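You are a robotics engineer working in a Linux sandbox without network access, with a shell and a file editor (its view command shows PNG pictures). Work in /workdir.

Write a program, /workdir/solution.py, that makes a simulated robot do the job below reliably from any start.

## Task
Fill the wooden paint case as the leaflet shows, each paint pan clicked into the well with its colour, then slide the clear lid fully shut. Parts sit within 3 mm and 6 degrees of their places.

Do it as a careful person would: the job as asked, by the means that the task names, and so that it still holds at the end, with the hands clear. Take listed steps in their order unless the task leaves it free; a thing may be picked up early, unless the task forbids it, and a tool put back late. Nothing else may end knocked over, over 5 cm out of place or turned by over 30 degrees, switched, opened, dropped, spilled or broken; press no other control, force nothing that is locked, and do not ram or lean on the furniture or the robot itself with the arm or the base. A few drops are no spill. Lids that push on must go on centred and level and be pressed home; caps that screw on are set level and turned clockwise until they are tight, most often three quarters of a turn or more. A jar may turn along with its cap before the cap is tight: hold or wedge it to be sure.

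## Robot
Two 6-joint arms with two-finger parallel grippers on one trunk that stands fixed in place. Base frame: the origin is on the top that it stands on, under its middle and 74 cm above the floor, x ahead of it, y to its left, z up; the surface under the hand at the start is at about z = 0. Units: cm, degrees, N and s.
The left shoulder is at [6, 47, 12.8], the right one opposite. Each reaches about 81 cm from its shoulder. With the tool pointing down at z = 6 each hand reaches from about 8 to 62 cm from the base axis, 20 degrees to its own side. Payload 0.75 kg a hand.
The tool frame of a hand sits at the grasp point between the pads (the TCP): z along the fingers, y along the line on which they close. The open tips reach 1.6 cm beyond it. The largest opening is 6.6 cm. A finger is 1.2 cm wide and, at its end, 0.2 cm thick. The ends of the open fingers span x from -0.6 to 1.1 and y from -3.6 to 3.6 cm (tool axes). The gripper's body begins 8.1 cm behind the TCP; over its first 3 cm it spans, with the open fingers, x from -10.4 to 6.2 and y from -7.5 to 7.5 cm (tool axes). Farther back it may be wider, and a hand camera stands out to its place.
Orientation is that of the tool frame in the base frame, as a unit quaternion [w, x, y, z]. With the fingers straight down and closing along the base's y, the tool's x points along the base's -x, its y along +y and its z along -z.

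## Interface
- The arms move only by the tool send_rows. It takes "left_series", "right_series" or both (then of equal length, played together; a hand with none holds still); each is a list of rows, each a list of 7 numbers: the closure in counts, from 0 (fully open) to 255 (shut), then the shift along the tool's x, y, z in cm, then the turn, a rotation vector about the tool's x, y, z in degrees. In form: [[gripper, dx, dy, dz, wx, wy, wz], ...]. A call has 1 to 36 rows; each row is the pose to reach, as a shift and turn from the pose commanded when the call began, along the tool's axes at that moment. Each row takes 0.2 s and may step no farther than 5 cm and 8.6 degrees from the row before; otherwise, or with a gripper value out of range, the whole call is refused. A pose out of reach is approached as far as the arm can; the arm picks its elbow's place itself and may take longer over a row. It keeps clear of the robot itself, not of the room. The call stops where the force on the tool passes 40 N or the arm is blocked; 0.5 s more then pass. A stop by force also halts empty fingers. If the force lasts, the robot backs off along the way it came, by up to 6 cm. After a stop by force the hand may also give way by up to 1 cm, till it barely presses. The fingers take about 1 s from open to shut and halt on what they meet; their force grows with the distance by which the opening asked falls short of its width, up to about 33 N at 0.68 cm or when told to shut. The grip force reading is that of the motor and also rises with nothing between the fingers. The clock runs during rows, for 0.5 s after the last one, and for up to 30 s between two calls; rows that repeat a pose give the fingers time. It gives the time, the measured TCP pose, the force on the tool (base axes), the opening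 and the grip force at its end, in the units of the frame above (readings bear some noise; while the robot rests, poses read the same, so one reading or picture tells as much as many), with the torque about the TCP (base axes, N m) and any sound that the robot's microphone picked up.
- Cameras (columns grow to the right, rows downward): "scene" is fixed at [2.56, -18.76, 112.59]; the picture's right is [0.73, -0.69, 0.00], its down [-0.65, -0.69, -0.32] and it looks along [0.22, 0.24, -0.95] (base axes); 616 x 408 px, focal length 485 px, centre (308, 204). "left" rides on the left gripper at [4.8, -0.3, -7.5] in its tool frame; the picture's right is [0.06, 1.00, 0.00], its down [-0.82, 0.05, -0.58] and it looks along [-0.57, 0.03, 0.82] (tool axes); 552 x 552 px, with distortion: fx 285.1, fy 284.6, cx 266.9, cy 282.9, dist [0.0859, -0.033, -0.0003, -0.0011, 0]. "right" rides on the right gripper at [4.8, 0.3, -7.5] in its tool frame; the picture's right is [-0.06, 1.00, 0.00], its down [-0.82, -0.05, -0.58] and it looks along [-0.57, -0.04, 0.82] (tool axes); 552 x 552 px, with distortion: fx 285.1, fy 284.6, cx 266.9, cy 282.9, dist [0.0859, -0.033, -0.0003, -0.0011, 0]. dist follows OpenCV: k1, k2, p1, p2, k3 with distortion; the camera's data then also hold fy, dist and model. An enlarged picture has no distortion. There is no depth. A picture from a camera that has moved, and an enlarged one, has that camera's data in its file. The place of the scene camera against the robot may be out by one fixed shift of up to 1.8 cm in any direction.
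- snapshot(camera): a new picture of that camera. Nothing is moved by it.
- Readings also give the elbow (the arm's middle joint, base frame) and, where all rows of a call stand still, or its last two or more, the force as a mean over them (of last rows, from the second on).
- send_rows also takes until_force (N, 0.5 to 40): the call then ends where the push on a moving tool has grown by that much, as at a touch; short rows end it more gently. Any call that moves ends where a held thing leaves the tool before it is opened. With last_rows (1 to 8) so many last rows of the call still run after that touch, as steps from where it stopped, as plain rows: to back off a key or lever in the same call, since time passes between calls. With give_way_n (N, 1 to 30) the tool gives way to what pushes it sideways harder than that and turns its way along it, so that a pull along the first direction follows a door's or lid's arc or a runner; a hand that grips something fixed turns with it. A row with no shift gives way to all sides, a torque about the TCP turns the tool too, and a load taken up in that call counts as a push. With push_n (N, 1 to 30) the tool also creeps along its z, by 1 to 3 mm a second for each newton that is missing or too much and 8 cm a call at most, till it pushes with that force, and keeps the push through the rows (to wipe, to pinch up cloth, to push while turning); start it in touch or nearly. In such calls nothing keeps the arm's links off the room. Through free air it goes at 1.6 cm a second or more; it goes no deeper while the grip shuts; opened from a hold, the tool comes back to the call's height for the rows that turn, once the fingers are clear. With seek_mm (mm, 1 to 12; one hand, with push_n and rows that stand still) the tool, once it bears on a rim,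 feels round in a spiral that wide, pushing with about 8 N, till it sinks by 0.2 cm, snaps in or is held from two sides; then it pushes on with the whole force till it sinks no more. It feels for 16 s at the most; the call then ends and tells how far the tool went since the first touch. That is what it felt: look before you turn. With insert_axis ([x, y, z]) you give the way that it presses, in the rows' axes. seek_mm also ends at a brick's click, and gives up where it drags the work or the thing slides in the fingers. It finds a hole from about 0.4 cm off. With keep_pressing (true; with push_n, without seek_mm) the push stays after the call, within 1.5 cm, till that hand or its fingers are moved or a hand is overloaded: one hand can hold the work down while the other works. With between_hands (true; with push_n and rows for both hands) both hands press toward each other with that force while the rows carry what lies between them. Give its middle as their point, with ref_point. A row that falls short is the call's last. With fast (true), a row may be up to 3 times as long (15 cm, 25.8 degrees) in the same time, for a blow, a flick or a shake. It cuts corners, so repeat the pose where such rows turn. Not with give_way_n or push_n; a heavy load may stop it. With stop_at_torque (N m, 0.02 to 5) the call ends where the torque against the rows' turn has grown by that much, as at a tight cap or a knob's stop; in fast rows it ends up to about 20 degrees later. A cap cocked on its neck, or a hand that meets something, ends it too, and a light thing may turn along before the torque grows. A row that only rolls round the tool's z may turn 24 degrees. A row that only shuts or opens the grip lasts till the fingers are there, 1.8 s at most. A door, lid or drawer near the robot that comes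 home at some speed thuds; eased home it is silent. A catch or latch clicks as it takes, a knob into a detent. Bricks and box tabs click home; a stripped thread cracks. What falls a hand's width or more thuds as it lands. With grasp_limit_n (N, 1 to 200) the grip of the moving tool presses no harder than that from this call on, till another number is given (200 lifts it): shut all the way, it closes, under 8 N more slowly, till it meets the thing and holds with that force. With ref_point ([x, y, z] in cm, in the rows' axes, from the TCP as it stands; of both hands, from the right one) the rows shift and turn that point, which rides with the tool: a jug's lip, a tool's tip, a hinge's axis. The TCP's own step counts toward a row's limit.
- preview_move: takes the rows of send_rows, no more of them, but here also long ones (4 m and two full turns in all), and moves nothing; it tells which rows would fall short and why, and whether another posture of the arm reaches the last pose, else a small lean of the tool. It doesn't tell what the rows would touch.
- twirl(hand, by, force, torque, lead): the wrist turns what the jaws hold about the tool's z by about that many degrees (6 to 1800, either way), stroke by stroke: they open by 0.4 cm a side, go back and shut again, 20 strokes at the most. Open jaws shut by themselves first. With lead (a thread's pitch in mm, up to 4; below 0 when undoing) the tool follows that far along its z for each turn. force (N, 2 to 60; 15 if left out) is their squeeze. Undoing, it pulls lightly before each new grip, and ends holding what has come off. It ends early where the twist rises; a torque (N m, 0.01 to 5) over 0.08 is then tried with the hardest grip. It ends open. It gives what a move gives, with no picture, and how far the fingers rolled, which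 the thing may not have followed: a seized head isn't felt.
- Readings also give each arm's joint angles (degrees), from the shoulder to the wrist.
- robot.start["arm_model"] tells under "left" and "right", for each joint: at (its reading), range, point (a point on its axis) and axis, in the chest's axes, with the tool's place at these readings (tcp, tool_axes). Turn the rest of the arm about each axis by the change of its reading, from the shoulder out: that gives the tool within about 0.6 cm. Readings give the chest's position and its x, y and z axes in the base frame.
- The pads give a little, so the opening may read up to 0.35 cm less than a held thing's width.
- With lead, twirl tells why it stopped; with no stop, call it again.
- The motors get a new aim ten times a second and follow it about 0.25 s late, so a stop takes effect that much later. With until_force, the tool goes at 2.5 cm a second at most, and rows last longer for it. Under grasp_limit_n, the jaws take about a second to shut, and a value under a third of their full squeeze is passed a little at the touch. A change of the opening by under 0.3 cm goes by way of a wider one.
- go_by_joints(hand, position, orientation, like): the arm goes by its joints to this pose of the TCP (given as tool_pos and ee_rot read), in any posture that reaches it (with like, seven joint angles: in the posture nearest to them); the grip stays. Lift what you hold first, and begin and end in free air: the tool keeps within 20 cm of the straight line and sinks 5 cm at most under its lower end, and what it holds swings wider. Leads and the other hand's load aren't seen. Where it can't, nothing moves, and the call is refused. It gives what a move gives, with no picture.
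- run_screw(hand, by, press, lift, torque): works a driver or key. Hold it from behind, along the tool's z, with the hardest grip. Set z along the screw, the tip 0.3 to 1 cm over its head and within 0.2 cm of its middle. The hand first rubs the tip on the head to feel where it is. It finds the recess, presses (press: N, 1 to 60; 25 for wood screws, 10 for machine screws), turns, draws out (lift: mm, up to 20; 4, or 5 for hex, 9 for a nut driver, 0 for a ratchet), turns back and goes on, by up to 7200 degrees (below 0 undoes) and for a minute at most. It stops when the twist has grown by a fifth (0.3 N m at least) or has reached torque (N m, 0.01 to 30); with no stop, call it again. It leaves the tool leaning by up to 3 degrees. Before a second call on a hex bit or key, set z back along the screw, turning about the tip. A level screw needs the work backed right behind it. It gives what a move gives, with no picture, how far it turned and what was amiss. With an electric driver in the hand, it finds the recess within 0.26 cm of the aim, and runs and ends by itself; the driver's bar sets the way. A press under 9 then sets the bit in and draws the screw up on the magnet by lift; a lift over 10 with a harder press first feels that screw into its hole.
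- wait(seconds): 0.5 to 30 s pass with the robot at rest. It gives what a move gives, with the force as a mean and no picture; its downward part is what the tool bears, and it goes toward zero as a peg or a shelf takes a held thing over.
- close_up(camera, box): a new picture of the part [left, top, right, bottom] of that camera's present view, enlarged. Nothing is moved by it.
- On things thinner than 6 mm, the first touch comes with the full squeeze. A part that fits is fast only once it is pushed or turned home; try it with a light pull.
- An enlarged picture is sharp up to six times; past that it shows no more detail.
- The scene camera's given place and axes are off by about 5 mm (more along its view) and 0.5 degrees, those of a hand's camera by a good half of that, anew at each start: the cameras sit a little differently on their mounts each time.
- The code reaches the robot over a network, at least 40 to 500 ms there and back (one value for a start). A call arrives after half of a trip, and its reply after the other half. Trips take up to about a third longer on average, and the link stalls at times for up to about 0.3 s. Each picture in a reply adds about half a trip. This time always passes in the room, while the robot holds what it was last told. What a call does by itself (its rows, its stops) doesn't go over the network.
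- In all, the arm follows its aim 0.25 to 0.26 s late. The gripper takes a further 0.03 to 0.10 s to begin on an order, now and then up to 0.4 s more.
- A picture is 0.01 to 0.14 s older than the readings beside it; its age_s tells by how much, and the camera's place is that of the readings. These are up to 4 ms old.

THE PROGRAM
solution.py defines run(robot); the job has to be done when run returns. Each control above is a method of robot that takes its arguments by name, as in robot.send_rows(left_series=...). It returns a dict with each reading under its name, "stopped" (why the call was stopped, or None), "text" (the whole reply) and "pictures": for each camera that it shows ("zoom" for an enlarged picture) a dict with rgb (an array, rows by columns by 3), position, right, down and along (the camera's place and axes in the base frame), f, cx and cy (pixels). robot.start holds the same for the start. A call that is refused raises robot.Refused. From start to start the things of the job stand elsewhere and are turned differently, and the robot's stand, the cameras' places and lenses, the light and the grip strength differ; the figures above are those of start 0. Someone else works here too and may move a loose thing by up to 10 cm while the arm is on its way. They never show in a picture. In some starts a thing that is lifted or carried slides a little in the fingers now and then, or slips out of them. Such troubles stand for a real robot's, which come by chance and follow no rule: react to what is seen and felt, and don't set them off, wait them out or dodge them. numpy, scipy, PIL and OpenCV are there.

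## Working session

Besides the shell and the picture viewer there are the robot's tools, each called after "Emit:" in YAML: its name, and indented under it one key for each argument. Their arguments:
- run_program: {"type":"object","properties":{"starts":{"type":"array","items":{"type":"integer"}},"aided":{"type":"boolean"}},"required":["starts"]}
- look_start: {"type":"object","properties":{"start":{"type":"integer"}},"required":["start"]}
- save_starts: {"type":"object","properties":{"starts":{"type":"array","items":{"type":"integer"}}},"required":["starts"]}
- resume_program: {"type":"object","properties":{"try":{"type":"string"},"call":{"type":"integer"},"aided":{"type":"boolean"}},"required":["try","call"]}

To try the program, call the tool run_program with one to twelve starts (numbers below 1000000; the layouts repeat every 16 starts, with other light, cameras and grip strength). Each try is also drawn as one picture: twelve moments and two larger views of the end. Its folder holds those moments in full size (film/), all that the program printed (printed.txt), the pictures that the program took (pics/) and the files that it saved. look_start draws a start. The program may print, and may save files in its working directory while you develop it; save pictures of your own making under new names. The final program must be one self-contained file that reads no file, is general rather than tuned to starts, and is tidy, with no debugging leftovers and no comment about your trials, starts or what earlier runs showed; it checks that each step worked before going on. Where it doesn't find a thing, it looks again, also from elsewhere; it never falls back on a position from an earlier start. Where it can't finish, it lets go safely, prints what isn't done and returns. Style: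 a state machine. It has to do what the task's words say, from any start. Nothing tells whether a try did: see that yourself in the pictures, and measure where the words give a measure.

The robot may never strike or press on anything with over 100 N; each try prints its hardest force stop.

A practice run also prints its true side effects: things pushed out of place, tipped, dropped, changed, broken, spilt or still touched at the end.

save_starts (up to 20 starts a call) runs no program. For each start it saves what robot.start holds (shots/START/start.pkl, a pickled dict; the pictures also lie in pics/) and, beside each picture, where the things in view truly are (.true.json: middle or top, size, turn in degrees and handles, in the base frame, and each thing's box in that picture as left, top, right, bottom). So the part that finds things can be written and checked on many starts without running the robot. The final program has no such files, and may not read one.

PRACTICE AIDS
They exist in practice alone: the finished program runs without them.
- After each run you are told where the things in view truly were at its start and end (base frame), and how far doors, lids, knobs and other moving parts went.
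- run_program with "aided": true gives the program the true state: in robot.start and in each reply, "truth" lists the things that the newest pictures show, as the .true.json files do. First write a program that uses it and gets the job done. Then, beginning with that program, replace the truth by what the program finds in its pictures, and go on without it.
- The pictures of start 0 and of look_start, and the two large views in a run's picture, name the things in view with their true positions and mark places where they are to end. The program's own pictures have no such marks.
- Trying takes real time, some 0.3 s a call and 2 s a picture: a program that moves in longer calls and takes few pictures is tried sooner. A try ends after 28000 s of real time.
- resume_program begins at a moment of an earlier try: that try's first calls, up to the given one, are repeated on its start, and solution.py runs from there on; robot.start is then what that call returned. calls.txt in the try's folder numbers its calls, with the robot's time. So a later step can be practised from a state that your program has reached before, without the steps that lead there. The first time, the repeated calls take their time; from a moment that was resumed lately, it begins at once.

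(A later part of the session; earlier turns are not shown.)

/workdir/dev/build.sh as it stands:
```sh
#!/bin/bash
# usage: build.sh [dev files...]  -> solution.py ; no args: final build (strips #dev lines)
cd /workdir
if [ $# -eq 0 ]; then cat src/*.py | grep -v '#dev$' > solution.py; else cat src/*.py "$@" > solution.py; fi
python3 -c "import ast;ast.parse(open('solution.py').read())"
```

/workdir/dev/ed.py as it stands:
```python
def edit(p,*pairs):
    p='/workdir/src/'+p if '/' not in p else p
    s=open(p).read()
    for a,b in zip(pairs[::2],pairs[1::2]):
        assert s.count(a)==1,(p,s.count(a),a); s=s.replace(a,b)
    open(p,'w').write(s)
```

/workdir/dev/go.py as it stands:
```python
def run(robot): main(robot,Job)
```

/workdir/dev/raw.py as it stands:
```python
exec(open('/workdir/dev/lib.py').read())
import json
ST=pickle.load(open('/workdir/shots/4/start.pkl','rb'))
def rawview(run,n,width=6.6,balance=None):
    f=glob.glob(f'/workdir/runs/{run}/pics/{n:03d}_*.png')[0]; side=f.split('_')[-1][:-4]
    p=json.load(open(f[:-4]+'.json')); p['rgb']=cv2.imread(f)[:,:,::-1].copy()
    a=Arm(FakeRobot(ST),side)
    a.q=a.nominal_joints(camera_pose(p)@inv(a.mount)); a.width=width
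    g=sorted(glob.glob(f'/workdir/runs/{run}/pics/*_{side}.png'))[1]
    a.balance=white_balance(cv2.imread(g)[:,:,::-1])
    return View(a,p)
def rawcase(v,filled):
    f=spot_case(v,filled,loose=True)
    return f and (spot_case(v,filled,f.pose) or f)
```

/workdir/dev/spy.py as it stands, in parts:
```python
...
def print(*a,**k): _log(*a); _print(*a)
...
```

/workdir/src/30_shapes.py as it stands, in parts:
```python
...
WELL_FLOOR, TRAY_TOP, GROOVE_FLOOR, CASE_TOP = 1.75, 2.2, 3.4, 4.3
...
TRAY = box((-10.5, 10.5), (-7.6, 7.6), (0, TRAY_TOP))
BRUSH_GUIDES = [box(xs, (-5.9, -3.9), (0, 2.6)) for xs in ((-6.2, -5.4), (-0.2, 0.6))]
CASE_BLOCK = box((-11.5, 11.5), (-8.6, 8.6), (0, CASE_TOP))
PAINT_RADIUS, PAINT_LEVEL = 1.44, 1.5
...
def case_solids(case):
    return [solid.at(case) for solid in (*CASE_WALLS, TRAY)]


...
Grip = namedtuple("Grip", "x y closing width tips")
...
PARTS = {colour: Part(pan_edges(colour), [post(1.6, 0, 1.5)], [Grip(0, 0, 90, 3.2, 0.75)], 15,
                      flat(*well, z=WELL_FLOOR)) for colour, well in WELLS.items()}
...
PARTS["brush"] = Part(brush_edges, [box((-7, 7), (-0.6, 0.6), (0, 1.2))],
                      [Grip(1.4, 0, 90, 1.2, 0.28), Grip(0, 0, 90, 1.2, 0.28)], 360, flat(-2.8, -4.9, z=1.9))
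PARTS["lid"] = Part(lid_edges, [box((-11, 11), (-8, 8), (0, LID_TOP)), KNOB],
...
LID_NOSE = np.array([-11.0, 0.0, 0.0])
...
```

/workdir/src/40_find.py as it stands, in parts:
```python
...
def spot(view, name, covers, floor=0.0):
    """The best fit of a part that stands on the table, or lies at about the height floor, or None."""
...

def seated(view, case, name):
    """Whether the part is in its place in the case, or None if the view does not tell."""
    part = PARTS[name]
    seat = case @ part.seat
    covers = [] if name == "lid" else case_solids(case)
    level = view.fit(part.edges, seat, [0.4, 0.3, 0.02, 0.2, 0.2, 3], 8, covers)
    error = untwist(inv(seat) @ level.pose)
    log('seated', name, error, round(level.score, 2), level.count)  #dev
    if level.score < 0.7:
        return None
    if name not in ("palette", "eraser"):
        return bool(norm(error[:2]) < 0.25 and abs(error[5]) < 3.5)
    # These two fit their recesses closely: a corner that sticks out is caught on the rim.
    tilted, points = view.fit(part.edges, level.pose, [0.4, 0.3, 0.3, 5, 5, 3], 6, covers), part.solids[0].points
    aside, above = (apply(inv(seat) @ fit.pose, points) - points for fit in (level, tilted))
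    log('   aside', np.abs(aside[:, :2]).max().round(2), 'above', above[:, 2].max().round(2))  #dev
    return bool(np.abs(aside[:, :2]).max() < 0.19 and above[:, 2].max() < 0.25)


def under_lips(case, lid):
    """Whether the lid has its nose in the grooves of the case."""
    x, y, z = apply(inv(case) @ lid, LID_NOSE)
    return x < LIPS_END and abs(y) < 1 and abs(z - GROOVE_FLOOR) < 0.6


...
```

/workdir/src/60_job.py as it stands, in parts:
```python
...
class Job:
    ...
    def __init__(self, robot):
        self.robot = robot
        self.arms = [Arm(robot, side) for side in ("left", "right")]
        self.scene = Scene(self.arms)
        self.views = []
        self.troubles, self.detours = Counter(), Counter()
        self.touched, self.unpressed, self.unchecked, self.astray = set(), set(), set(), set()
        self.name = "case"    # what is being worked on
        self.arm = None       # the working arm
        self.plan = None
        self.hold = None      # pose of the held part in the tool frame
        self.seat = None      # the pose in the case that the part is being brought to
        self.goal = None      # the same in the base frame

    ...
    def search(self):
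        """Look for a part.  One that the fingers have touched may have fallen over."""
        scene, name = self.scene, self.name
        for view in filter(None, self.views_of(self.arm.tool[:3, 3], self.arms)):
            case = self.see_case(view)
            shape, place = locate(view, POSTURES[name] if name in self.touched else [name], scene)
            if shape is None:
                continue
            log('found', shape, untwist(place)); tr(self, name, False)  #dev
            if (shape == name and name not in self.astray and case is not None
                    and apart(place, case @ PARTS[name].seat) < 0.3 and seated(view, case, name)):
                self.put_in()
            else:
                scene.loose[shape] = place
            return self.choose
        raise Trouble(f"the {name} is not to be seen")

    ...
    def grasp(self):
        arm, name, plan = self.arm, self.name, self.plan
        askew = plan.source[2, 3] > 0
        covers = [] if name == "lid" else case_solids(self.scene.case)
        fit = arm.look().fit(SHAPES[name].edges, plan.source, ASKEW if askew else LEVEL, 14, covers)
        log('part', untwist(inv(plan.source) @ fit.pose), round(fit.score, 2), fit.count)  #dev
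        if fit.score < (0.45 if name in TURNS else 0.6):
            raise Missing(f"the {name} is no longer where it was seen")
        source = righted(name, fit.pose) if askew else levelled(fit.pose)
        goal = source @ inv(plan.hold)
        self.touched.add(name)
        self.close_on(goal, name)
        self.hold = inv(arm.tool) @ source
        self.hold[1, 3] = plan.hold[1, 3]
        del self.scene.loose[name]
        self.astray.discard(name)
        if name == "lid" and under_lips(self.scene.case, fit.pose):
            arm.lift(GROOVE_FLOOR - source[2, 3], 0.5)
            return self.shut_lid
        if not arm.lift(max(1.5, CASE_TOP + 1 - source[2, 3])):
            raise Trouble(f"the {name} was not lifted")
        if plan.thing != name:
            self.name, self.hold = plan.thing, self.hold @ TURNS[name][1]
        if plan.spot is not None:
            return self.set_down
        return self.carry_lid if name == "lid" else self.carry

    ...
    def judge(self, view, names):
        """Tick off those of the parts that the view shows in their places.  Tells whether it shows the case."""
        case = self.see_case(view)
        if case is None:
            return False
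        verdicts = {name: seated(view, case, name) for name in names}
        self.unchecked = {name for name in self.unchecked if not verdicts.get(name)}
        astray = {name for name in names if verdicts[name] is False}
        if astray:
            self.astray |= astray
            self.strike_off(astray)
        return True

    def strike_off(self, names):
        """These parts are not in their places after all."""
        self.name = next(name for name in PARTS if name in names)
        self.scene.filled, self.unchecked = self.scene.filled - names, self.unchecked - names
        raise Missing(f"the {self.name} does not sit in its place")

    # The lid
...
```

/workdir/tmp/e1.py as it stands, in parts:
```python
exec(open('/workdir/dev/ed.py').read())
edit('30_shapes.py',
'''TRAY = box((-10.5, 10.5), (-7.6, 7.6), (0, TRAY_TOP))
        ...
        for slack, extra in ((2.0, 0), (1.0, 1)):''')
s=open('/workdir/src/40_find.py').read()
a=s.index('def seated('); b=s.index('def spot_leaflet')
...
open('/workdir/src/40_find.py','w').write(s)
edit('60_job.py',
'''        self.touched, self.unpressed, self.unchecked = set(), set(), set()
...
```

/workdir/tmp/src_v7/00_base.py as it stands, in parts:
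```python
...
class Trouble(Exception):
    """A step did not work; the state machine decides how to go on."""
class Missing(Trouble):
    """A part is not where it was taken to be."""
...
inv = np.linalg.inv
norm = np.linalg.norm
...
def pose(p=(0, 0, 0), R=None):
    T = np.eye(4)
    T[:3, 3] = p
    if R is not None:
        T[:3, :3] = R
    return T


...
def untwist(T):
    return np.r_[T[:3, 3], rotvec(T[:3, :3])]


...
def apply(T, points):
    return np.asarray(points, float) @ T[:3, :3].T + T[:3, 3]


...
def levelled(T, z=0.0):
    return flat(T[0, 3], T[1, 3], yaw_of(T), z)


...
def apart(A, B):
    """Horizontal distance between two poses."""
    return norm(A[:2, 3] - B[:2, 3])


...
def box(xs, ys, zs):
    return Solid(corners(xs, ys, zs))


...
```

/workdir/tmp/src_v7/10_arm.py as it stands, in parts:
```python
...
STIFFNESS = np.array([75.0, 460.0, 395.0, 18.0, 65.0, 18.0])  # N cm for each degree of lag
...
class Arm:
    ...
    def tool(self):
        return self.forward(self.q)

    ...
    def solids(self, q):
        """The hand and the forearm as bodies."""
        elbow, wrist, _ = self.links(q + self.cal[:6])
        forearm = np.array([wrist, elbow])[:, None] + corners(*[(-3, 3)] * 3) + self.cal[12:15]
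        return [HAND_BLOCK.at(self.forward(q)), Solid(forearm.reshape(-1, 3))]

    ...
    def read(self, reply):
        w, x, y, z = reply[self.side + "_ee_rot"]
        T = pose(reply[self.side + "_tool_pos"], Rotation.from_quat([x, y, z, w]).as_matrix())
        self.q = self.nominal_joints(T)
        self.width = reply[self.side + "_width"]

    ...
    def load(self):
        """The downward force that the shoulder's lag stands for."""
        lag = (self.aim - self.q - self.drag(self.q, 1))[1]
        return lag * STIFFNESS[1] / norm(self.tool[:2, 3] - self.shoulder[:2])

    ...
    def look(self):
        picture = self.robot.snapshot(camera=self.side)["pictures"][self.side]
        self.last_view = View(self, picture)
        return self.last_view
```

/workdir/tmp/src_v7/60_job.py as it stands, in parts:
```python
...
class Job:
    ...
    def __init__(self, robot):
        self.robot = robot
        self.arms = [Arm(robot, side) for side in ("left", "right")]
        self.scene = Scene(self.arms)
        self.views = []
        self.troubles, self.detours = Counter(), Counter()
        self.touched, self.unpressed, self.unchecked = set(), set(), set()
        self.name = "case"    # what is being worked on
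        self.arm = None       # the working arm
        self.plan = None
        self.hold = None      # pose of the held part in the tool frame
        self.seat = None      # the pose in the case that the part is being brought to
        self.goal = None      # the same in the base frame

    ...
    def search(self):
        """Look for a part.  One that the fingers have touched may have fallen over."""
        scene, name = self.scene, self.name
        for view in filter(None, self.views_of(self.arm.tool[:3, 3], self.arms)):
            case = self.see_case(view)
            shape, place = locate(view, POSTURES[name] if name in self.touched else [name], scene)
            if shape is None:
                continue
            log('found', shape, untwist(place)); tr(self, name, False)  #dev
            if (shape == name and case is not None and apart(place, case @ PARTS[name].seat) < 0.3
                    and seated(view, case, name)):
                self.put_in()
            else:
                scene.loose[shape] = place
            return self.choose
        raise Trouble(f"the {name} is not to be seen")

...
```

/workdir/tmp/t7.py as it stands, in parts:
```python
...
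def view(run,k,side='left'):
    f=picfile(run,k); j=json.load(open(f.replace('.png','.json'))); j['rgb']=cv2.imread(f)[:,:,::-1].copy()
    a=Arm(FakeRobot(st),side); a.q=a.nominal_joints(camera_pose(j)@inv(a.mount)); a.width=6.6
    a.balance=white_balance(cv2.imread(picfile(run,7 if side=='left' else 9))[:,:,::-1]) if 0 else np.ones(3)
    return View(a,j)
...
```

```bash
cd /workdir && cat > tmp/t21.py <<'E'
exec(open('/workdir/dev/raw.py').read())
import os
for f in sorted(glob.glob('/workdir/runs/030_start64/pics/*.png')):
    n=int(f.split('/')[-1].split('_')[0])
    if not 430<=n<=470: continue
    v=rawview('030_start64',n); filled=set(PARTS)-{'lid'}
    c=rawcase(v,filled); print(os.path.basename(f),c and (untwist(c.pose),round(c.score,2)))
    if not c: continue
    for floor in (0.7,TRAY_TOP,GROOVE_FLOOR):
        l=spot(v,'lid',[],floor+c.pose[2,3])
        if l: print('    ',floor,untwist(inv(c.pose)@l.pose),round(l.score,2),apply(inv(c.pose)@l.pose,LID_NOSE),under_lips(c.pose,l.pose))
E
python3 tmp/t21.py 2>&1 | cut -c1-200
```

```text
438_left.png (array([37.1 ,  6.3 , -0.08,  5.23,  0.19, 86.99]), np.float64(0.96))
     2.2 [16.33  0.18  3.17 -0.18  2.2   1.85] 0.87 [ 5.34 -0.17  3.59] True
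     3.4 [16.29  0.18  3.17 -0.43  1.53  1.85] 0.95 [ 5.3  -0.17  3.47] True
442_right.png None
449_left.png (array([37.58,  6.18, -0.1 ,  5.11, -0.93, 86.92]), np.float64(0.94))
451_left.png (array([37.49,  6.34, -0.09,  5.5 , -1.23, 86.89]), np.float64(0.88))
454_left.png (array([38.17,  6.17, -0.03,  4.79, -1.  , 86.88]), np.float64(0.84))
     2.2 [17.39 -0.07  2.76 -2.25  3.27  0.08] 0.72 [ 6.41 -0.07  3.39] True
     3.4 [17.01  0.03  2.95 -1.62  2.73  0.79] 0.8 [ 6.03 -0.11  3.47] True
456_left.png None
464_left.png None
466_left.png None
468_right.png (array([36.98, 10.78,  0.06,  1.94, -0.73, 85.51]), np.float64(0.91))
470_left.png None
```

```bash
cd /workdir && dev/build.sh dev/spy.py dev/go.py
```

```text
(no output)
```

Emit:
run_program:
  starts: [17,64,62,68,46,65]
  aided: true

```text
start 17: the program ran to its end; ended at 872 s after 573 calls; force stops 0; side effects: none; picture: runs/035_start17/film.png
truly, at the start (base frame, cm): wooden paint case middle [36.3, -0.8, 2.2], turned -5.0 degrees; mixing palette middle [11.4, -22.6, 0.8], turned 45.0 degrees; paint brush middle [17.8, 6.7, 0.6], turned -95.0 degrees; eraser middle [18.8, -9.4, 0.8], turned 165.0 degrees; clear sliding lid middle [34.9, -31.1, 1.1], turned -137.0 degrees; yellow paint pan middle [34.1, 19.9, 0.8], turned 162.0 degrees; orange paint pan middle [31.5, 26.3, 0.8], turned -87.0 degrees; red paint pan middle [25.4, 14.4, 0.8], turned -68.0 degrees; purple paint pan middle [42.0, 37.2, 0.8], turned -133.0 degrees; blue paint pan middle [11.1, 0.8, 0.8], turned -8.0 degrees; green paint pan middle [16.2, 17.7, 0.8], turned -113.0 degrees; leaflet middle [60.8, 2.5, 13.3], turned -92.0 degrees
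truly, at the end (base frame, cm): wooden paint case middle [35.9, 9.4, 2.2], turned -84.0 degrees; mixing palette middle [38.7, 2.0, 2.5], turned 96.0 degrees; paint brush middle [30.8, 11.6, 2.5], turned -84.0 degrees; eraser middle [31.9, 1.4, 2.5], turned 96.0 degrees; clear sliding lid middle [36.0, 8.9, 4.5], turned -84.0 degrees; yellow paint pan middle [39.5, 17.1, 2.5], turned 81.0 degrees; orange paint pan middle [40.0, 12.1, 2.5], turned 146.0 degrees; red paint pan middle [40.6, 7.1, 2.5], turned -174.0 degrees; purple paint pan middle [34.6, 16.6, 2.5], turned 137.0 degrees; blue paint pan middle [35.1, 11.6, 2.5], turned -57.0 degrees; green paint pan middle [35.6, 6.6, 2.5], turned -175.0 degrees; taped stock carton middle [63.5, -45.0, 6.5], turned -88.0 degrees
Trouble: the palette does not sit in its place.
Trouble: the brush does not sit in its place.
The case is filled and its lid is shut.

start 64: the program ran to its end; ended at 651 s after 500 calls; force stops 0; side effects: none; picture: runs/035_start64/film.png
truly, at the start (base frame, cm): wooden paint case middle [37.6, 20.8, 2.2], turned 89.0 degrees; mixing palette middle [28.3, 1.2, 0.8], turned 92.0 degrees; paint brush middle [16.3, 4.4, 0.6], turned 91.0 degrees; eraser middle [11.9, -12.7, 0.8], turned -67.0 degrees; clear sliding lid middle [34.1, -29.5, 1.1], turned 77.0 degrees; yellow paint pan middle [58.4, 33.3, 0.8], turned 155.0 degrees; orange paint pan middle [17.4, 40.8, 0.8], turned 179.0 degrees; red paint pan middle [20.2, 33.6, 0.8], turned 61.0 degrees; purple paint pan middle [15.8, 20.7, 0.8], turned -42.0 degrees; blue paint pan middle [37.2, 38.9, 0.8], turned -159.0 degrees; green paint pan middle [24.2, 23.5, 0.8], turned -110.0 degrees; taped stock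 carton middle [63.5, -40.0, 6.5], turned -88.0 degrees; taped stock carton middle [63.5, -75.0, 5.5], turned -92.0 degrees
truly, at the end (base frame, cm): wooden paint case middle [37.6, 20.8, 2.2], turned 89.0 degrees; mixing palette middle [35.9, 28.5, 2.5], turned 89.0 degrees; paint brush middle [42.4, 18.0, 2.5], turned 89.0 degrees; eraser middle [42.7, 28.1, 2.5], turned -91.0 degrees; clear sliding lid middle [37.7, 21.2, 4.5], turned 89.0 degrees; yellow paint pan middle [33.1, 13.6, 2.5], turned 31.0 degrees; orange paint pan middle [33.2, 18.6, 2.5], turned -161.0 degrees; red paint pan middle [33.3, 23.6, 2.5], turned 90.0 degrees; purple paint pan middle [38.1, 13.5, 2.5], turned -67.0 degrees; blue paint pan middle [38.2, 18.5, 2.5], turned 174.0 degrees; green paint pan middle [38.3, 23.5, 2.5], turned -110.0 degrees; taped stock carton middle [63.5, -40.0, 6.5], turned -88.0 degrees
Trouble: the fingers do not get down round the orange.
Trouble: the fingers did not close on the eraser.
The case is filled and its lid is shut.

start 62: the program ran to its end; ended at 600 s after 465 calls; force stops 0; side effects: none; picture: runs/035_start62/film.png
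truly, at the start (base frame, cm): wooden paint case middle [37.1, -5.6, 2.2], turned -75.0 degrees; mixing palette middle [22.9, -36.9, 0.8], turned 93.0 degrees; paint brush middle [18.9, -9.3, 0.6], turned -98.0 degrees; eraser middle [16.2, -24.3, 0.8], turned -20.0 degrees; clear sliding lid middle [40.0, -32.6, 1.1], turned -91.0 degrees; yellow paint pan middle [6.8, 13.5, 0.8], turned -74.0 degrees; orange paint pan middle [17.4, 10.9, 0.8], turned 129.0 degrees; red paint pan middle [29.9, 21.0, 0.8], turned 36.0 degrees; purple paint pan middle [12.9, -7.8, 0.8], turned -143.0 degrees; blue paint pan middle [37.5, 15.3, 0.8], turned 153.0 degrees; green paint pan middle [38.0, 29.7, 0.8], turned -133.0 degrees; leaflet middle [60.2, -4.7, 13.3], turned -91.0 degrees
truly, at the end (base frame, cm): wooden paint case middle [37.1, -5.0, 2.2], turned -84.0 degrees; mixing palette middle [39.9, -12.4, 2.5], turned 96.0 degrees; paint brush middle [31.9, -2.8, 2.5], turned -84.0 degrees; eraser middle [33.1, -12.9, 2.5], turned -84.0 degrees; clear sliding lid middle [37.2, -5.4, 4.5], turned -84.0 degrees; yellow paint pan middle [40.6, 2.8, 2.5], turned -91.0 degrees; orange paint pan middle [41.2, -2.2, 2.5], turned 54.0 degrees; red paint pan middle [41.8, -7.2, 2.5], turned -72.0 degrees; purple paint pan middle [35.7, 2.2, 2.5], turned -135.0 degrees; blue paint pan middle [36.2, -2.7, 2.5], turned 127.0 degrees; green paint pan middle [36.8, -7.7, 2.5], turned 130.0 degrees; taped stock carton middle [63.5, -55.0, 6.5], turned -88.0 degrees
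Trouble: the fingers did not close on the red.
The case is filled and its lid is shut.

start 68: the program ran to its end; ended at 512 s after 379 calls; force stops 0; side effects: none; picture: runs/035_start68/film.png
truly, at the start (base frame, cm): wooden paint case middle [34.0, 4.0, 2.2], turned -90.0 degrees; mixing palette middle [19.7, -28.6, 0.8], turned -32.0 degrees; paint brush middle [38.6, -13.4, 0.6], turned -165.0 degrees; eraser middle [25.1, -12.7, 0.8], turned 171.0 degrees; clear sliding lid middle [38.3, -38.9, 1.1], turned 113.0 degrees; yellow paint pan middle [22.0, 20.3, 0.8], turned -151.0 degrees; orange paint pan middle [30.6, 29.0, 0.8], turned 108.0 degrees; red paint pan middle [21.9, -3.7, 0.8], turned -70.0 degrees; purple paint pan middle [17.7, 4.7, 0.8], turned -128.0 degrees; blue paint pan middle [41.9, 26.1, 0.8], turned 13.0 degrees; green paint pan middle [34.3, 21.9, 0.8], turned -78.0 degrees; leaflet middle [61.1, 4.0, 13.3], turned -90.0 degrees
truly, at the end (base frame, cm): wooden paint case middle [34.0, 4.0, 2.2], turned -90.0 degrees; mixing palette middle [35.9, -3.7, 2.5], turned 90.0 degrees; paint brush middle [29.1, 6.9, 2.5], turned -90.0 degrees; eraser middle [29.2, -3.4, 2.5], turned -90.0 degrees; clear sliding lid middle [34.0, 3.6, 4.5], turned -90.0 degrees; yellow paint pan middle [38.4, 11.3, 2.5], turned 173.0 degrees; orange paint pan middle [38.4, 6.3, 2.5], turned 133.0 degrees; red paint pan middle [38.4, 1.3, 2.5], turned -86.0 degrees; purple paint pan middle [33.4, 11.3, 2.5], turned -132.0 degrees; blue paint pan middle [33.4, 6.3, 2.5], turned -6.0 degrees; green paint pan middle [33.4, 1.3, 2.5], turned -88.0 degrees; taped stock carton middle [63.5, -45.0, 6.5], turned -88.0 degrees
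Trouble: the lid has slipped out of the fingers.
The case is filled and its lid is shut.

start 46: the program ran to its end; ended at 611 s after 451 calls; force stops 0; side effects: none; picture: runs/035_start46/film.png
truly, at the start (base frame, cm): wooden paint case middle [37.1, -5.6, 2.2], turned -75.0 degrees; mixing palette middle [22.9, -36.9, 0.8], turned 93.0 degrees; paint brush middle [18.9, -9.3, 0.6], turned -98.0 degrees; eraser middle [16.2, -24.3, 0.8], turned -20.0 degrees; clear sliding lid middle [40.0, -32.6, 1.1], turned -91.0 degrees; orange paint pan middle [17.4, 10.9, 0.8], turned 129.0 degrees; red paint pan middle [29.9, 21.0, 0.8], turned 36.0 degrees; purple paint pan middle [12.9, -7.8, 0.8], turned -143.0 degrees; blue paint pan middle [37.5, 15.3, 0.8], turned 153.0 degrees; green paint pan middle [38.0, 29.7, 0.8], turned -133.0 degrees; leaflet middle [60.2, -4.7, 13.3], turned -91.0 degrees
truly, at the end (base frame, cm): wooden paint case middle [37.2, -4.9, 2.2], turned -82.0 degrees; mixing palette middle [40.3, -12.1, 2.5], turned 98.0 degrees; paint brush middle [31.9, -2.8, 2.5], turned -82.0 degrees; eraser middle [33.6, -13.0, 2.5], turned 98.0 degrees; clear sliding lid middle [37.4, -5.3, 4.5], turned -82.0 degrees; yellow paint pan middle [40.5, 3.0, 2.5], turned -42.0 degrees; orange paint pan middle [41.3, -2.0, 2.5], turned 55.0 degrees; red paint pan middle [42.0, -6.9, 2.5], turned -39.0 degrees; purple paint pan middle [35.6, 2.3, 2.5], turned -128.0 degrees; blue paint pan middle [36.3, -2.7, 2.5], turned 131.0 degrees; green paint pan middle [37.0, -7.6, 2.5], turned 137.0 degrees; taped stock carton middle [63.5, -55.0, 6.5], turned -88.0 degrees
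The case is filled and its lid is shut.

start 65: the program ran to its end; ended at 868 s after 551 calls; force stops 0; side effects: none; picture: runs/035_start65/film.png
truly, at the start (base frame, cm): wooden paint case middle [36.3, -0.8, 2.2], turned -5.0 degrees; mixing palette middle [11.4, -22.6, 0.8], turned 45.0 degrees; paint brush middle [17.8, 6.7, 0.6], turned -95.0 degrees; eraser middle [18.8, -9.4, 0.8], turned 165.0 degrees; clear sliding lid middle [34.9, -31.1, 1.1], turned -137.0 degrees; yellow paint pan middle [34.1, 19.9, 0.8], turned 162.0 degrees; orange paint pan middle [31.5, 26.3, 0.8], turned -87.0 degrees; red paint pan middle [25.4, 14.4, 0.8], turned -68.0 degrees; purple paint pan middle [42.0, 37.2, 0.8], turned -133.0 degrees; blue paint pan middle [11.1, 0.8, 0.8], turned -8.0 degrees; green paint pan middle [16.2, 17.7, 0.8], turned -113.0 degrees; leaflet middle [60.8, 2.5, 13.3], turned -92.0 degrees
truly, at the end (base frame, cm): wooden paint case middle [29.0, -1.2, 2.2], turned -61.0 degrees; mixing palette middle [34.5, -6.9, 2.5], turned 119.0 degrees; paint brush middle [23.4, -1.3, 2.5], turned -61.0 degrees; eraser middle [28.5, -10.1, 2.5], turned 119.0 degrees; clear sliding lid middle [29.3, -1.6, 4.5], turned -61.0 degrees; yellow paint pan middle [29.3, 7.3, 2.5], turned 59.0 degrees; orange paint pan middle [31.8, 3.0, 2.5], turned 176.0 degrees; red paint pan middle [34.2, -1.4, 2.5], turned 14.0 degrees; purple paint pan middle [24.9, 4.9, 2.5], turned 169.0 degrees; blue paint pan middle [27.4, 0.5, 2.5], turned -18.0 degrees; green paint pan middle [29.8, -3.9, 2.5], turned -156.0 degrees; taped stock carton middle [63.5, -45.0, 6.5], turned -88.0 degrees
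Trouble: the brush does not sit in its place.
Trouble: the brush is no longer where it was seen.
Trouble: the brush is no longer where it was seen.
Trouble: the brush is no longer where it was seen.
Trouble: the fingers did not close on the brush.
Trouble: the fingers did not close on the brush.
Trouble: the fingers did not close on the brush.
The case is filled and its lid is shut.
```

```bash
cd /workdir && grep -n "Trouble" runs/035_start65/log.txt | head; n=$(grep -n "Trouble" runs/035_start65/log.txt | head -1 | cut -d: -f1); sed -n "$((n-6)),\$p" runs/035_start65/log.txt | grep -v "STATE\|lower\|line \| case (" | cut -c1-190 | head -70
```

```text
366:Trouble: the brush does not sit in its place.
382:Trouble: the brush is no longer where it was seen.
395:Trouble: the brush is no longer where it was seen.
408:Trouble: the brush is no longer where it was seen.
430:Trouble: the fingers did not close on the brush.
449:Trouble: the fingers did not close on the brush.
466:Trouble: the fingers did not close on the brush.
550/354 seated brush [ 0.57 -0.15  0.    0.   -0.01 -0.2 ] 0.81 67
550/354 seated green [-0.01  0.01 -0.    0.02  0.03  0.  ] 1.0 48
550/354 seated orange [ 0.    0.   -0.01  0.01  0.02  0.  ] 1.0 48
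550/354 seated palette [ 0.02  0.09 -0.   -0.03 -0.    0.2 ] 0.99 163
550/354    aside 0.09 above -0.01
550/354 seated blue [-0.    0.02 -0.    0.01  0.01  0.  ] 1.0 48
Trouble: the brush does not sit in its place.
574/366    locate brush [0.7, 2.2, 3.4] [ 27.89  -8.15   1.97  -3.23   2.49 -18.85] 1.0 58
574/366 found brush [ 27.9   -8.14   1.93   0.     0.   -18.92]
574/366    truth brush [ 0.7  -0.05  2.6 ] yaw 0.0 tilt 0 [1.9, 3.2] case [31.1, -4.2, 2.2] -19.0 0
574/366 plan brush right 2.9 [29.42 -8.66  3.81] pitch 0 width 1.2 3.2 spot [16.  4.  0.  0.  0. 90.]
580/368 part [ 0.  0.  0.  0.  0. -0.] 0.0 0
Trouble: the brush is no longer where it was seen.
588/374    locate brush [0.7, 2.2, 3.4] [ 27.84  -8.22   2.37  -9.21   7.5  -16.36] 0.9 112
588/374 found brush [ 27.88  -8.18   2.22   0.     0.   -16.95]
588/374    truth brush [ 0.7  -0.05  2.6 ] yaw 0.0 tilt 0 [1.9, 3.2] case [31.1, -4.2, 2.2] -19.0 0
588/374 plan brush right 4.38 [29.26 -8.6   4.25] pitch 12 width 1.2 3.2 spot [ 16.   4.   0.  -0.  -0. -90.]
595/376 part [ 0.36  0.2   0.09  0.22 -0.28 -0.39] 0.42 54
Trouble: the brush is no longer where it was seen.
604/382    locate brush [0.7, 2.2, 3.4] [ 27.9   -8.03   1.99   1.57   3.52 -17.14] 0.95 88
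604/382 found brush [ 27.92  -8.04   1.9    0.     0.   -17.11]
604/382    truth brush [ 0.7  -0.05  2.6 ] yaw 0.0 tilt 0 [1.9, 3.2] case [31.1, -4.2, 2.2] -19.0 0
604/382 plan brush right 4.51 [29.45 -8.51  3.78] pitch 0 width 1.2 3.2 spot [16.  4.  0.  0.  0. 90.]
610/384 part [0. 0. 0. 0. 0. 0.] 0.0 0
Trouble: the brush is no longer where it was seen.
618/390    locate brush [0.7, 2.2, 3.4] [ 27.88  -8.34   3.03  -2.05  11.13 -15.81] 0.72 96
618/390 found brush [ 27.91  -8.33   2.76   0.     0.   -16.19]
618/390    truth brush [ 0.7  -0.05  2.6 ] yaw 0.0 tilt 0 [1.9, 3.2] case [31.1, -4.2, 2.2] -19.0 0
618/390 plan brush right 4.31 [28.84 -8.6   4.71] pitch -12 width 1.2 2.2 spot [ 16.   4.   0.  -0.  -0. -90.]
625/392 part [-0.04  0.34 -0.95  5.61  2.84 -2.95] 0.95 93
636/402 grasped [ 0.04  0.06  0.13 -0.45  0.13 -0.07] 1.97
Trouble: the fingers did not close on the brush.
647/409    locate brush [0.7, 2.2, 3.4] [ 27.88  -8.11   2.53  13.29   5.18 -17.38] 0.93 121
647/409 found brush [ 27.88  -8.17   2.35   0.     0.   -16.7 ]
647/409    truth brush [ 0.7  -0.05  2.6 ] yaw 0.0 tilt 0 [1.9, 3.2] case [31.1, -4.2, 2.2] -19.0 0
647/409 plan brush right 5.37 [28.95 -8.49  4.45] pitch 24 width 1.2 3.2 spot [16.  4.  0.  0.  0. 90.]
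653/411 part [ 0.56  0.09 -0.61 -1.77  1.71 -2.23] 1.0 106
662/418 grasped [-0.02  0.15  0.23 -0.4   0.26  0.01] 1.96
Trouble: the fingers did not close on the brush.
672/425    locate brush [0.7, 2.2, 3.4] [ 27.88  -8.16   2.22  -4.51   5.48 -17.22] 0.92 115
672/425 found brush [ 27.91  -8.15   2.1    0.     0.   -17.46]
672/425    truth brush [ 0.7  -0.05  2.6 ] yaw 0.0 tilt 0 [1.9, 3.2] case [31.1, -4.2, 2.2] -19.0 0
672/425 plan brush right 5.72 [29.28 -8.58  4.13] pitch 12 width 1.2 3.2 spot [ 16.   4.   0.  -0.  -0. -90.]
679/427 part [ 0.13  0.21 -0.12 -0.46  1.56 -0.37] 0.66 19
686/432 grasped [ 0.04  0.    0.   -0.25  0.13 -0.02] 1.98
Trouble: the fingers did not close on the brush.
697/439    locate brush [0.7, 2.2, 3.4] [ 27.91  -8.09   2.28  -1.51   5.42 -17.1 ] 0.9 112
697/439 found brush [ 27.94  -8.09   2.15   0.     0.   -17.22]
697/439    truth brush [ 0.73 -0.15  2.6 ] yaw 0.0 tilt 0 [1.9, 3.2] case [31.1, -4.1, 2.2] -19.0 0
697/439 plan brush right 5.77 [29.69 -8.63  4.1 ] pitch -12 width 1.2 3.2 spot False
700/441 part [-0.01 -0.   -0.45 -8.16 -0.99 -1.59] 0.96 128
710/448 grasped [ 0.05  0.17  0.18  0.1   0.09 -0.11] 1.11
712/451 held [ 0.07 -0.02 -0.08  0.06 -1.37  0.33] 0.9 69 1
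714/453 held [ 0.03  0.    0.02  0.3  -1.27 -0.01] 1.0 77 1
720/459 left 0 -0.019812223784256844 [ 0.01 -0.01 -0.02 -1.06  0.44 -0.24]
725/463    truth brush [ 0.16 -0.03  2.5 ] yaw 0.0 tilt 0 [2.0, 3.1] case [31.1, -4.1, 2.2] -19.0 0
725/464 seated brush [ 0.13 -0.02 -0.01  0.    0.05 -0.41] 0.88 119
729/466 seated eraser [ 0.04 -0.07 -0.    0.    0.    0.04] 1.0 58
729/466    aside 0.08 above 0.02
729/466 seated red [-0.   -0.02 -0.   -0.02  0.01  0.  ] 1.0 48
729/466 seated yellow [ 0.04 -0.01 -0.   -0.02 -0.01  0.  ] 1.0 44
729/466 seated purple [ 0.03 -0.01 -0.   -0.01 -0.02  0.  ] 1.0 48
729/466 seated brush [ 0.12 -0.   -0.01  0.    0.03 -0.39] 0.76 102
729/466 seated green [-0.01 -0.01 -0.   -0.02  0.01  0.  ] 1.0 48
729/466 seated orange [ 0.01 -0.02 -0.   -0.01  0.    0.  ] 1.0 48
729/466 seated palette [ 0.01 -0.06 -0.01 -0.    0.01 -0.05] 1.0 142
729/466    aside 0.06 above -0.11
729/466 seated blue [ 0.01 -0.01 -0.   -0.01 -0.    0.  ] 1.0 48
729/466 plan case right 0.35 [ 28.79 -11.59   4.3 ] pitch 0 width 1.0 2.4 spot [ 31.42  -3.93   0.     0.     0.   -64.  ]
740/472 grasped [-0.   -0.05 -0.01 -0.36  0.17  0.  ] 0.98
```

```bash
cd /workdir && ctx(){ f=runs/$1/log.txt; n=$(grep -n "$2" $f | head -1 | cut -d: -f1); sed -n "$((n-$3)),$((n+$4))p" $f | grep -v "STATE\| line " | cut -c1-170; echo ----; }; ctx 035_start17 "palette does not" 16 12; ctx 035_start64 "round the orange" 14 10; ctx 035_start64 "close on the eraser" 9 9; ctx 035_start62 "close on the red" 9 9
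```

```text
376/257    lower [-0.05  0.11  0.14  0.65 -0.34  0.04] 3.5
377/258    lower [-0.04  0.08  0.14  0.53 -0.44  0.  ] 4.5
378/259    lower [-0.05  0.06  0.14  0.29 -0.32  0.05] 4.2
379/260    lower [ 0.06  0.17  0.12  0.26 -0.22  0.18] 2.3
380/261    lower [ 0.09  0.19  0.13  0.37 -0.33  0.21] 3.2
381/262    lower [ 0.06  0.04  0.12  0.06 -0.07  0.11] 3.8
382/263    lower [ 0.03 -0.02  0.11 -0.09  0.04 -0.16] 3.6
382/264    lower [ 0.03 -0.02  0.11 -0.09  0.04 -0.16] 4.4
383/265    lower [ 0.04  0.    0.1  -0.06  0.04 -0.27] 4.4
384/266    lower [ 0.05  0.02  0.1  -0.06  0.04 -0.27] 4.6
385/267 left 0 0.10624084806557565 [ 0.07  0.04  0.11 -0.02  0.04 -0.02]
390/271    truth palette [0.04 0.28 2.7 ] yaw 1.0 tilt 3 [1.7, 3.7] case [36.3, -0.8, 2.2] -5.0 0
390/272 case (array([-0.04, -0.02, -0.01,  0.09, -0.1 , -0.05]), np.float64(0.96), 365)
390/272 seated palette [ 0.08  0.14  0.02  0.02 -0.02 -0.24] 0.78 156
390/272    aside 0.14 above 0.51
Trouble: the palette does not sit in its place.
398/277 case (array([ 0.03, -0.03, -0.03,  0.  , -0.3 ,  0.26]), np.float64(0.85), 567)
398/277    locate palette [0.7, 2.2, 3.4] [ 44.67   0.92   1.85  -1.91  -5.26 175.58] 0.92 155
398/277 found palette [ 44.66   0.89   1.85   0.     0.   175.64]
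398/277    truth palette [0.04 0.28 2.7 ] yaw 1.0 tilt 3 [1.7, 3.7] case [36.3, -0.8, 2.2] -5.0 0
398/277 plan palette left 2.65 [44.01  0.94  4.11] pitch -24 width 0.3 2.3 spot [ 28.  16.   0.   0.   0. 135.]
413/281 part [ 0.1  -0.02  0.11 -3.27  1.3  -0.14] 0.99 126
----
158/104 case (array([ 0.06,  0.  , -0.02,  0.06, -0.17, -0.1 ]), np.float64(0.95), 615)
165/107 case (array([-0.06, -0.02, -0.01, -0.1 ,  0.13,  0.1 ]), np.float64(0.98), 546)
169/109 case (array([ 0.02,  0.04,  0.02,  0.08,  0.15, -0.08]), np.float64(0.95), 799)
172/111 case (array([-0.  , -0.01,  0.03, -0.08,  0.12, -0.03]), np.float64(0.94), 641)
174/113 case (array([ 0.04,  0.05, -0.02,  0.06, -0.01,  0.13]), np.float64(0.88), 491)
174/113    locate orange [0.0] [ 18.61  40.56  -0.01  -0.     0.   158.62] 1.0 39
174/113 found orange [ 18.61  40.56   0.     0.     0.   158.62]
174/113    truth orange [21.94 16.15  0.8 ] yaw 0.0 tilt 0 [0.0, 1.5] case [37.6, 20.8, 2.2] 89.0 0
174/113 plan orange left 1.15 [19.01 40.4   2.42] pitch -12 width 3.2 5.2 spot False
177/115 part [ 0.02  0.   -0.   -0.    0.    0.  ] 1.0 48
180/117    lower [ 0.04  0.02  0.6  -0.02 -0.28  0.18] 12.3
Trouble: the fingers do not get down round the orange.
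185/121 plan orange left 2.11 [19.21 40.32  2.42] pitch -24 width 3.2 5.2 spot [24. 16.  0.  0.  0.  0.]
199/123 part [ 0.03 -0.04  0.02 -0.   -0.   -0.  ] 1.0 48
201/125    lower [ 0.15  0.01  0.5   0.14 -0.15 -0.08] -4.5
202/126    lower [ 0.05 -0.07  0.18  0.16  0.55 -0.15] -4.0
203/127    lower [-0.05 -0.    0.    0.42  1.23 -0.19] -8.7
204/128 grasped [-0.03 -0.02 -0.01  0.35  1.13 -0.42] 3.05
----
438/339 plan eraser left 3.66 [ 12.6  -12.77   2.45] pitch 12 width 2.0 4.0 spot False
442/341 part [ 0.14 -0.13  0.01 -0.    0.01  0.16] 1.0 73
445/343    lower [-0.15 -0.04  0.49  0.14 -0.06 -0.16] -1.6
446/344    lower [ 0.07 -0.1   0.24  0.16  0.22  0.23] -2.8
447/345    lower [ 0.12 -0.01  0.08  0.52  0.07 -0.06] -1.4
449/346 grasped [ 0.13 -0.06  0.1   0.26  0.1  -0.07] 0.0
Trouble: the fingers did not close on the eraser.
464/354 case (array([ 0.1 , -0.14, -0.01, -0.18,  0.08, -0.01]), np.float64(0.62), 338)
464/354    locate eraser [0.0] [  8.91  -8.63  -0.03  -0.03  -0.02 111.91] 0.95 69
464/354 found eraser [  8.91  -8.63   0.     0.     0.   111.91]
464/354    truth eraser [-37.41  33.88   0.8 ] yaw 24.0 tilt 0 [0.0, 1.5] case [37.6, 20.8, 2.2] 89.0 0
----
93/62 plan red left 0.04 [30.59 20.82  2.35] pitch 0 width 3.2 5.2 spot [20.  4.  0.  0.  0.  0.]
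120/65 part [-0.24 -0.09 -0.02 -0.01  0.02  0.  ] 1.0 48
123/67    lower [ 0.02 -0.13  0.51  0.23  0.32  0.04] -4.8
124/68    lower [ 0.03 -0.08  0.37  0.38  0.37 -0.06] 1.2
124/69    lower [-0.05  0.03 -0.04  0.79  0.94  0.14] -1.1
126/70 grasped [-0.07  0.04 -0.04  0.89  0.89  0.29] 0.0
Trouble: the fingers did not close on the red.
134/77 case (array([-0.  , -0.2 , -0.07, -0.15, -0.  , -0.11]), np.float64(0.94), 545)
134/77    locate red [0.0] [39.1  22.04 -0.01  0.02  0.01 46.27] 1.0 35
134/77 found red [39.1  22.04  0.    0.    0.   46.27]
134/77    truth red [-28.82   4.36   0.8 ] yaw -3.0 tilt 0 [0.0, 1.5] case [37.1, -5.6, 2.2] -75.0 0
----
```

```bash
cd /workdir && cat > tmp/e2.py <<'E'
exec(open('/workdir/dev/ed.py').read())
edit('30_shapes.py',
'''BRUSH_GUIDES = [box(xs, (-5.9, -3.9), (0, 2.6)) for xs in ((-6.2, -5.4), (-0.2, 0.6))]
''','''# The strips in which fingers would shut on the guides of the brush.
BRUSH_GUIDES = [box(xs, (-7.6, -2.2), (0, 2.6)) for xs in ((-6.2, -5.4), (-0.2, 0.6))]
''')
edit('10_arm.py',
'''        return lag * STIFFNESS[1] / norm(self.tool[:2, 3] - self.shoulder[:2])''',
'''        return lag * STIFFNESS[1] / max(norm(self.tool[:2, 3] - self.shoulder[:2]), 28)''')
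s=open('/workdir/src/40_find.py').read()
a=s.index('def seated('); b=s.index('def under_lips')
s=s[:a]+'''def seated(view, case, name):
    """Whether the view shows the part sitting in its place; and its pose, if it is seen there or next to it."""
    part = PARTS[name]
    seat = case @ part.seat
    covers = [] if name == "lid" else case_solids(case)
    level = view.fit(part.edges, seat, [0.4, 0.3, 0.02, 0.2, 0.2, 3], 8, covers)
    error = untwist(inv(seat) @ level.pose)
    log('seated', name, error, round(level.score, 2), level.count)  #dev
    if level.score < 0.7:
        return False, None
    place = levelled(level.pose, part.seat[2, 3])
    if name not in ("palette", "eraser"):
        return norm(error[:2]) < 0.25 and abs(error[5]) < 3.5, place
    # These two fit their recesses closely: a corner that sticks out is caught on the rim.
    tilted, points = view.fit(part.edges, level.pose, [0.4, 0.3, 0.3, 5, 5, 3], 6, covers), part.solids[0].points
    aside, above = (apply(inv(seat) @ fit.pose, points) - points for fit in (level, tilted))
    log('   aside', np.abs(aside[:, :2]).max().round(2), 'above', above[:, 2].max().round(2))  #dev
    return np.abs(aside[:, :2]).max() < 0.19 and above[:, 2].max() < 0.25, place


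'''+s[b:]
open('/workdir/src/40_find.py','w').write(s)
edit('60_job.py',
'''self.unchecked, self.astray = set(), set(), set(), set()''','''self.unchecked = set(), set(), set()''',
'''            if (shape == name and name not in self.astray and case is not None
                    and apart(place, case @ PARTS[name].seat) < 0.3 and seated(view, case, name)):
''','''            if (shape == name and case is not None and apart(place, case @ PARTS[name].seat) < 0.3
                    and seated(view, case, name)[0]):
''',
'''        self.astray.discard(name)
''','',
'''        covers = [] if name == "lid" else case_solids(self.scene.case)
        fit = arm.look()''','''        covers = [] if name in ("lid", "brush") else case_solids(self.scene.case)
        fit = arm.look()''',
'''        verdicts = {name: seated(view, case, name) for name in names}
        self.unchecked = {name for name in self.unchecked if not verdicts.get(name)}
        astray = {name for name in names if verdicts[name] is False}
        if astray:
            self.astray |= astray
            self.strike_off(astray)
        return True
''','''        for name in names:
            sits, place = seated(view, case, name)
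            if sits:
                self.unchecked = self.unchecked - {name}
            elif place is not None:
                self.scene.loose[name] = place
        self.strike_off(names & set(self.scene.loose))
        return True
''',
'''        """These parts are not in their places after all."""
        self.name = next(name for name in PARTS if name in names)
        self.scene.filled, self.unchecked = self.scene.filled - names, self.unchecked - names
        raise Missing(f"the {self.name} does not sit in its place")
''','''        """These parts, if any, are not in their places after all."""
        if names:
            self.name = next(name for name in PARTS if name in names)
            self.scene.filled, self.unchecked = self.scene.filled - names, self.unchecked - names
            raise Trouble(f"the {self.name} does not sit in its place")
''')
E
python3 tmp/e2.py; grep -n "unpressed" src/60_job.py; grep -n "def stance_cost" -A14 src/50_plan.py | head -5
```

```text
31:        self.touched, self.unpressed, self.unchecked = set(), set(), set()
224:                self.unpressed = scene.filled & set(WELLS)
226:        if self.unpressed and "lid" not in scene.filled:
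227:            self.name = min(self.unpressed)
404:        self.unpressed |= {self.name} & set(WELLS)
430:        self.unpressed.discard(self.name)
624:        todo = [name for name in PARTS if name not in self.scene.filled - self.unpressed - self.unchecked]
101:    def stance_cost(self, arm, T, hand, solids, least=0.12, rises=(0, 1.5, HOVER)):
102-        """How awkward it is to come down on the tool pose T; infinite if it cannot be done."""
103-        path = [arm.joints(raised(T, rise)) for rise in rises]
104-        if any(q is None for q in path) or np.abs(path[0] - path[-1]).max() > 60:
105-            return math.inf
```

```bash
cd /workdir && python3 - <<'E'
exec(open('/workdir/dev/ed.py').read())
edit('30_shapes.py','''                      [Grip(1.4, 0, 90, 1.2, 0.28), Grip(0, 0, 90, 1.2, 0.28)], 360,''','''                      [Grip(x, 0, 90, 1.2, 0.28) for x in (1.4, 0, -1.4)], 360,''')
E
dev/build.sh dev/spy.py dev/go.py
```

```text
(no output)
```

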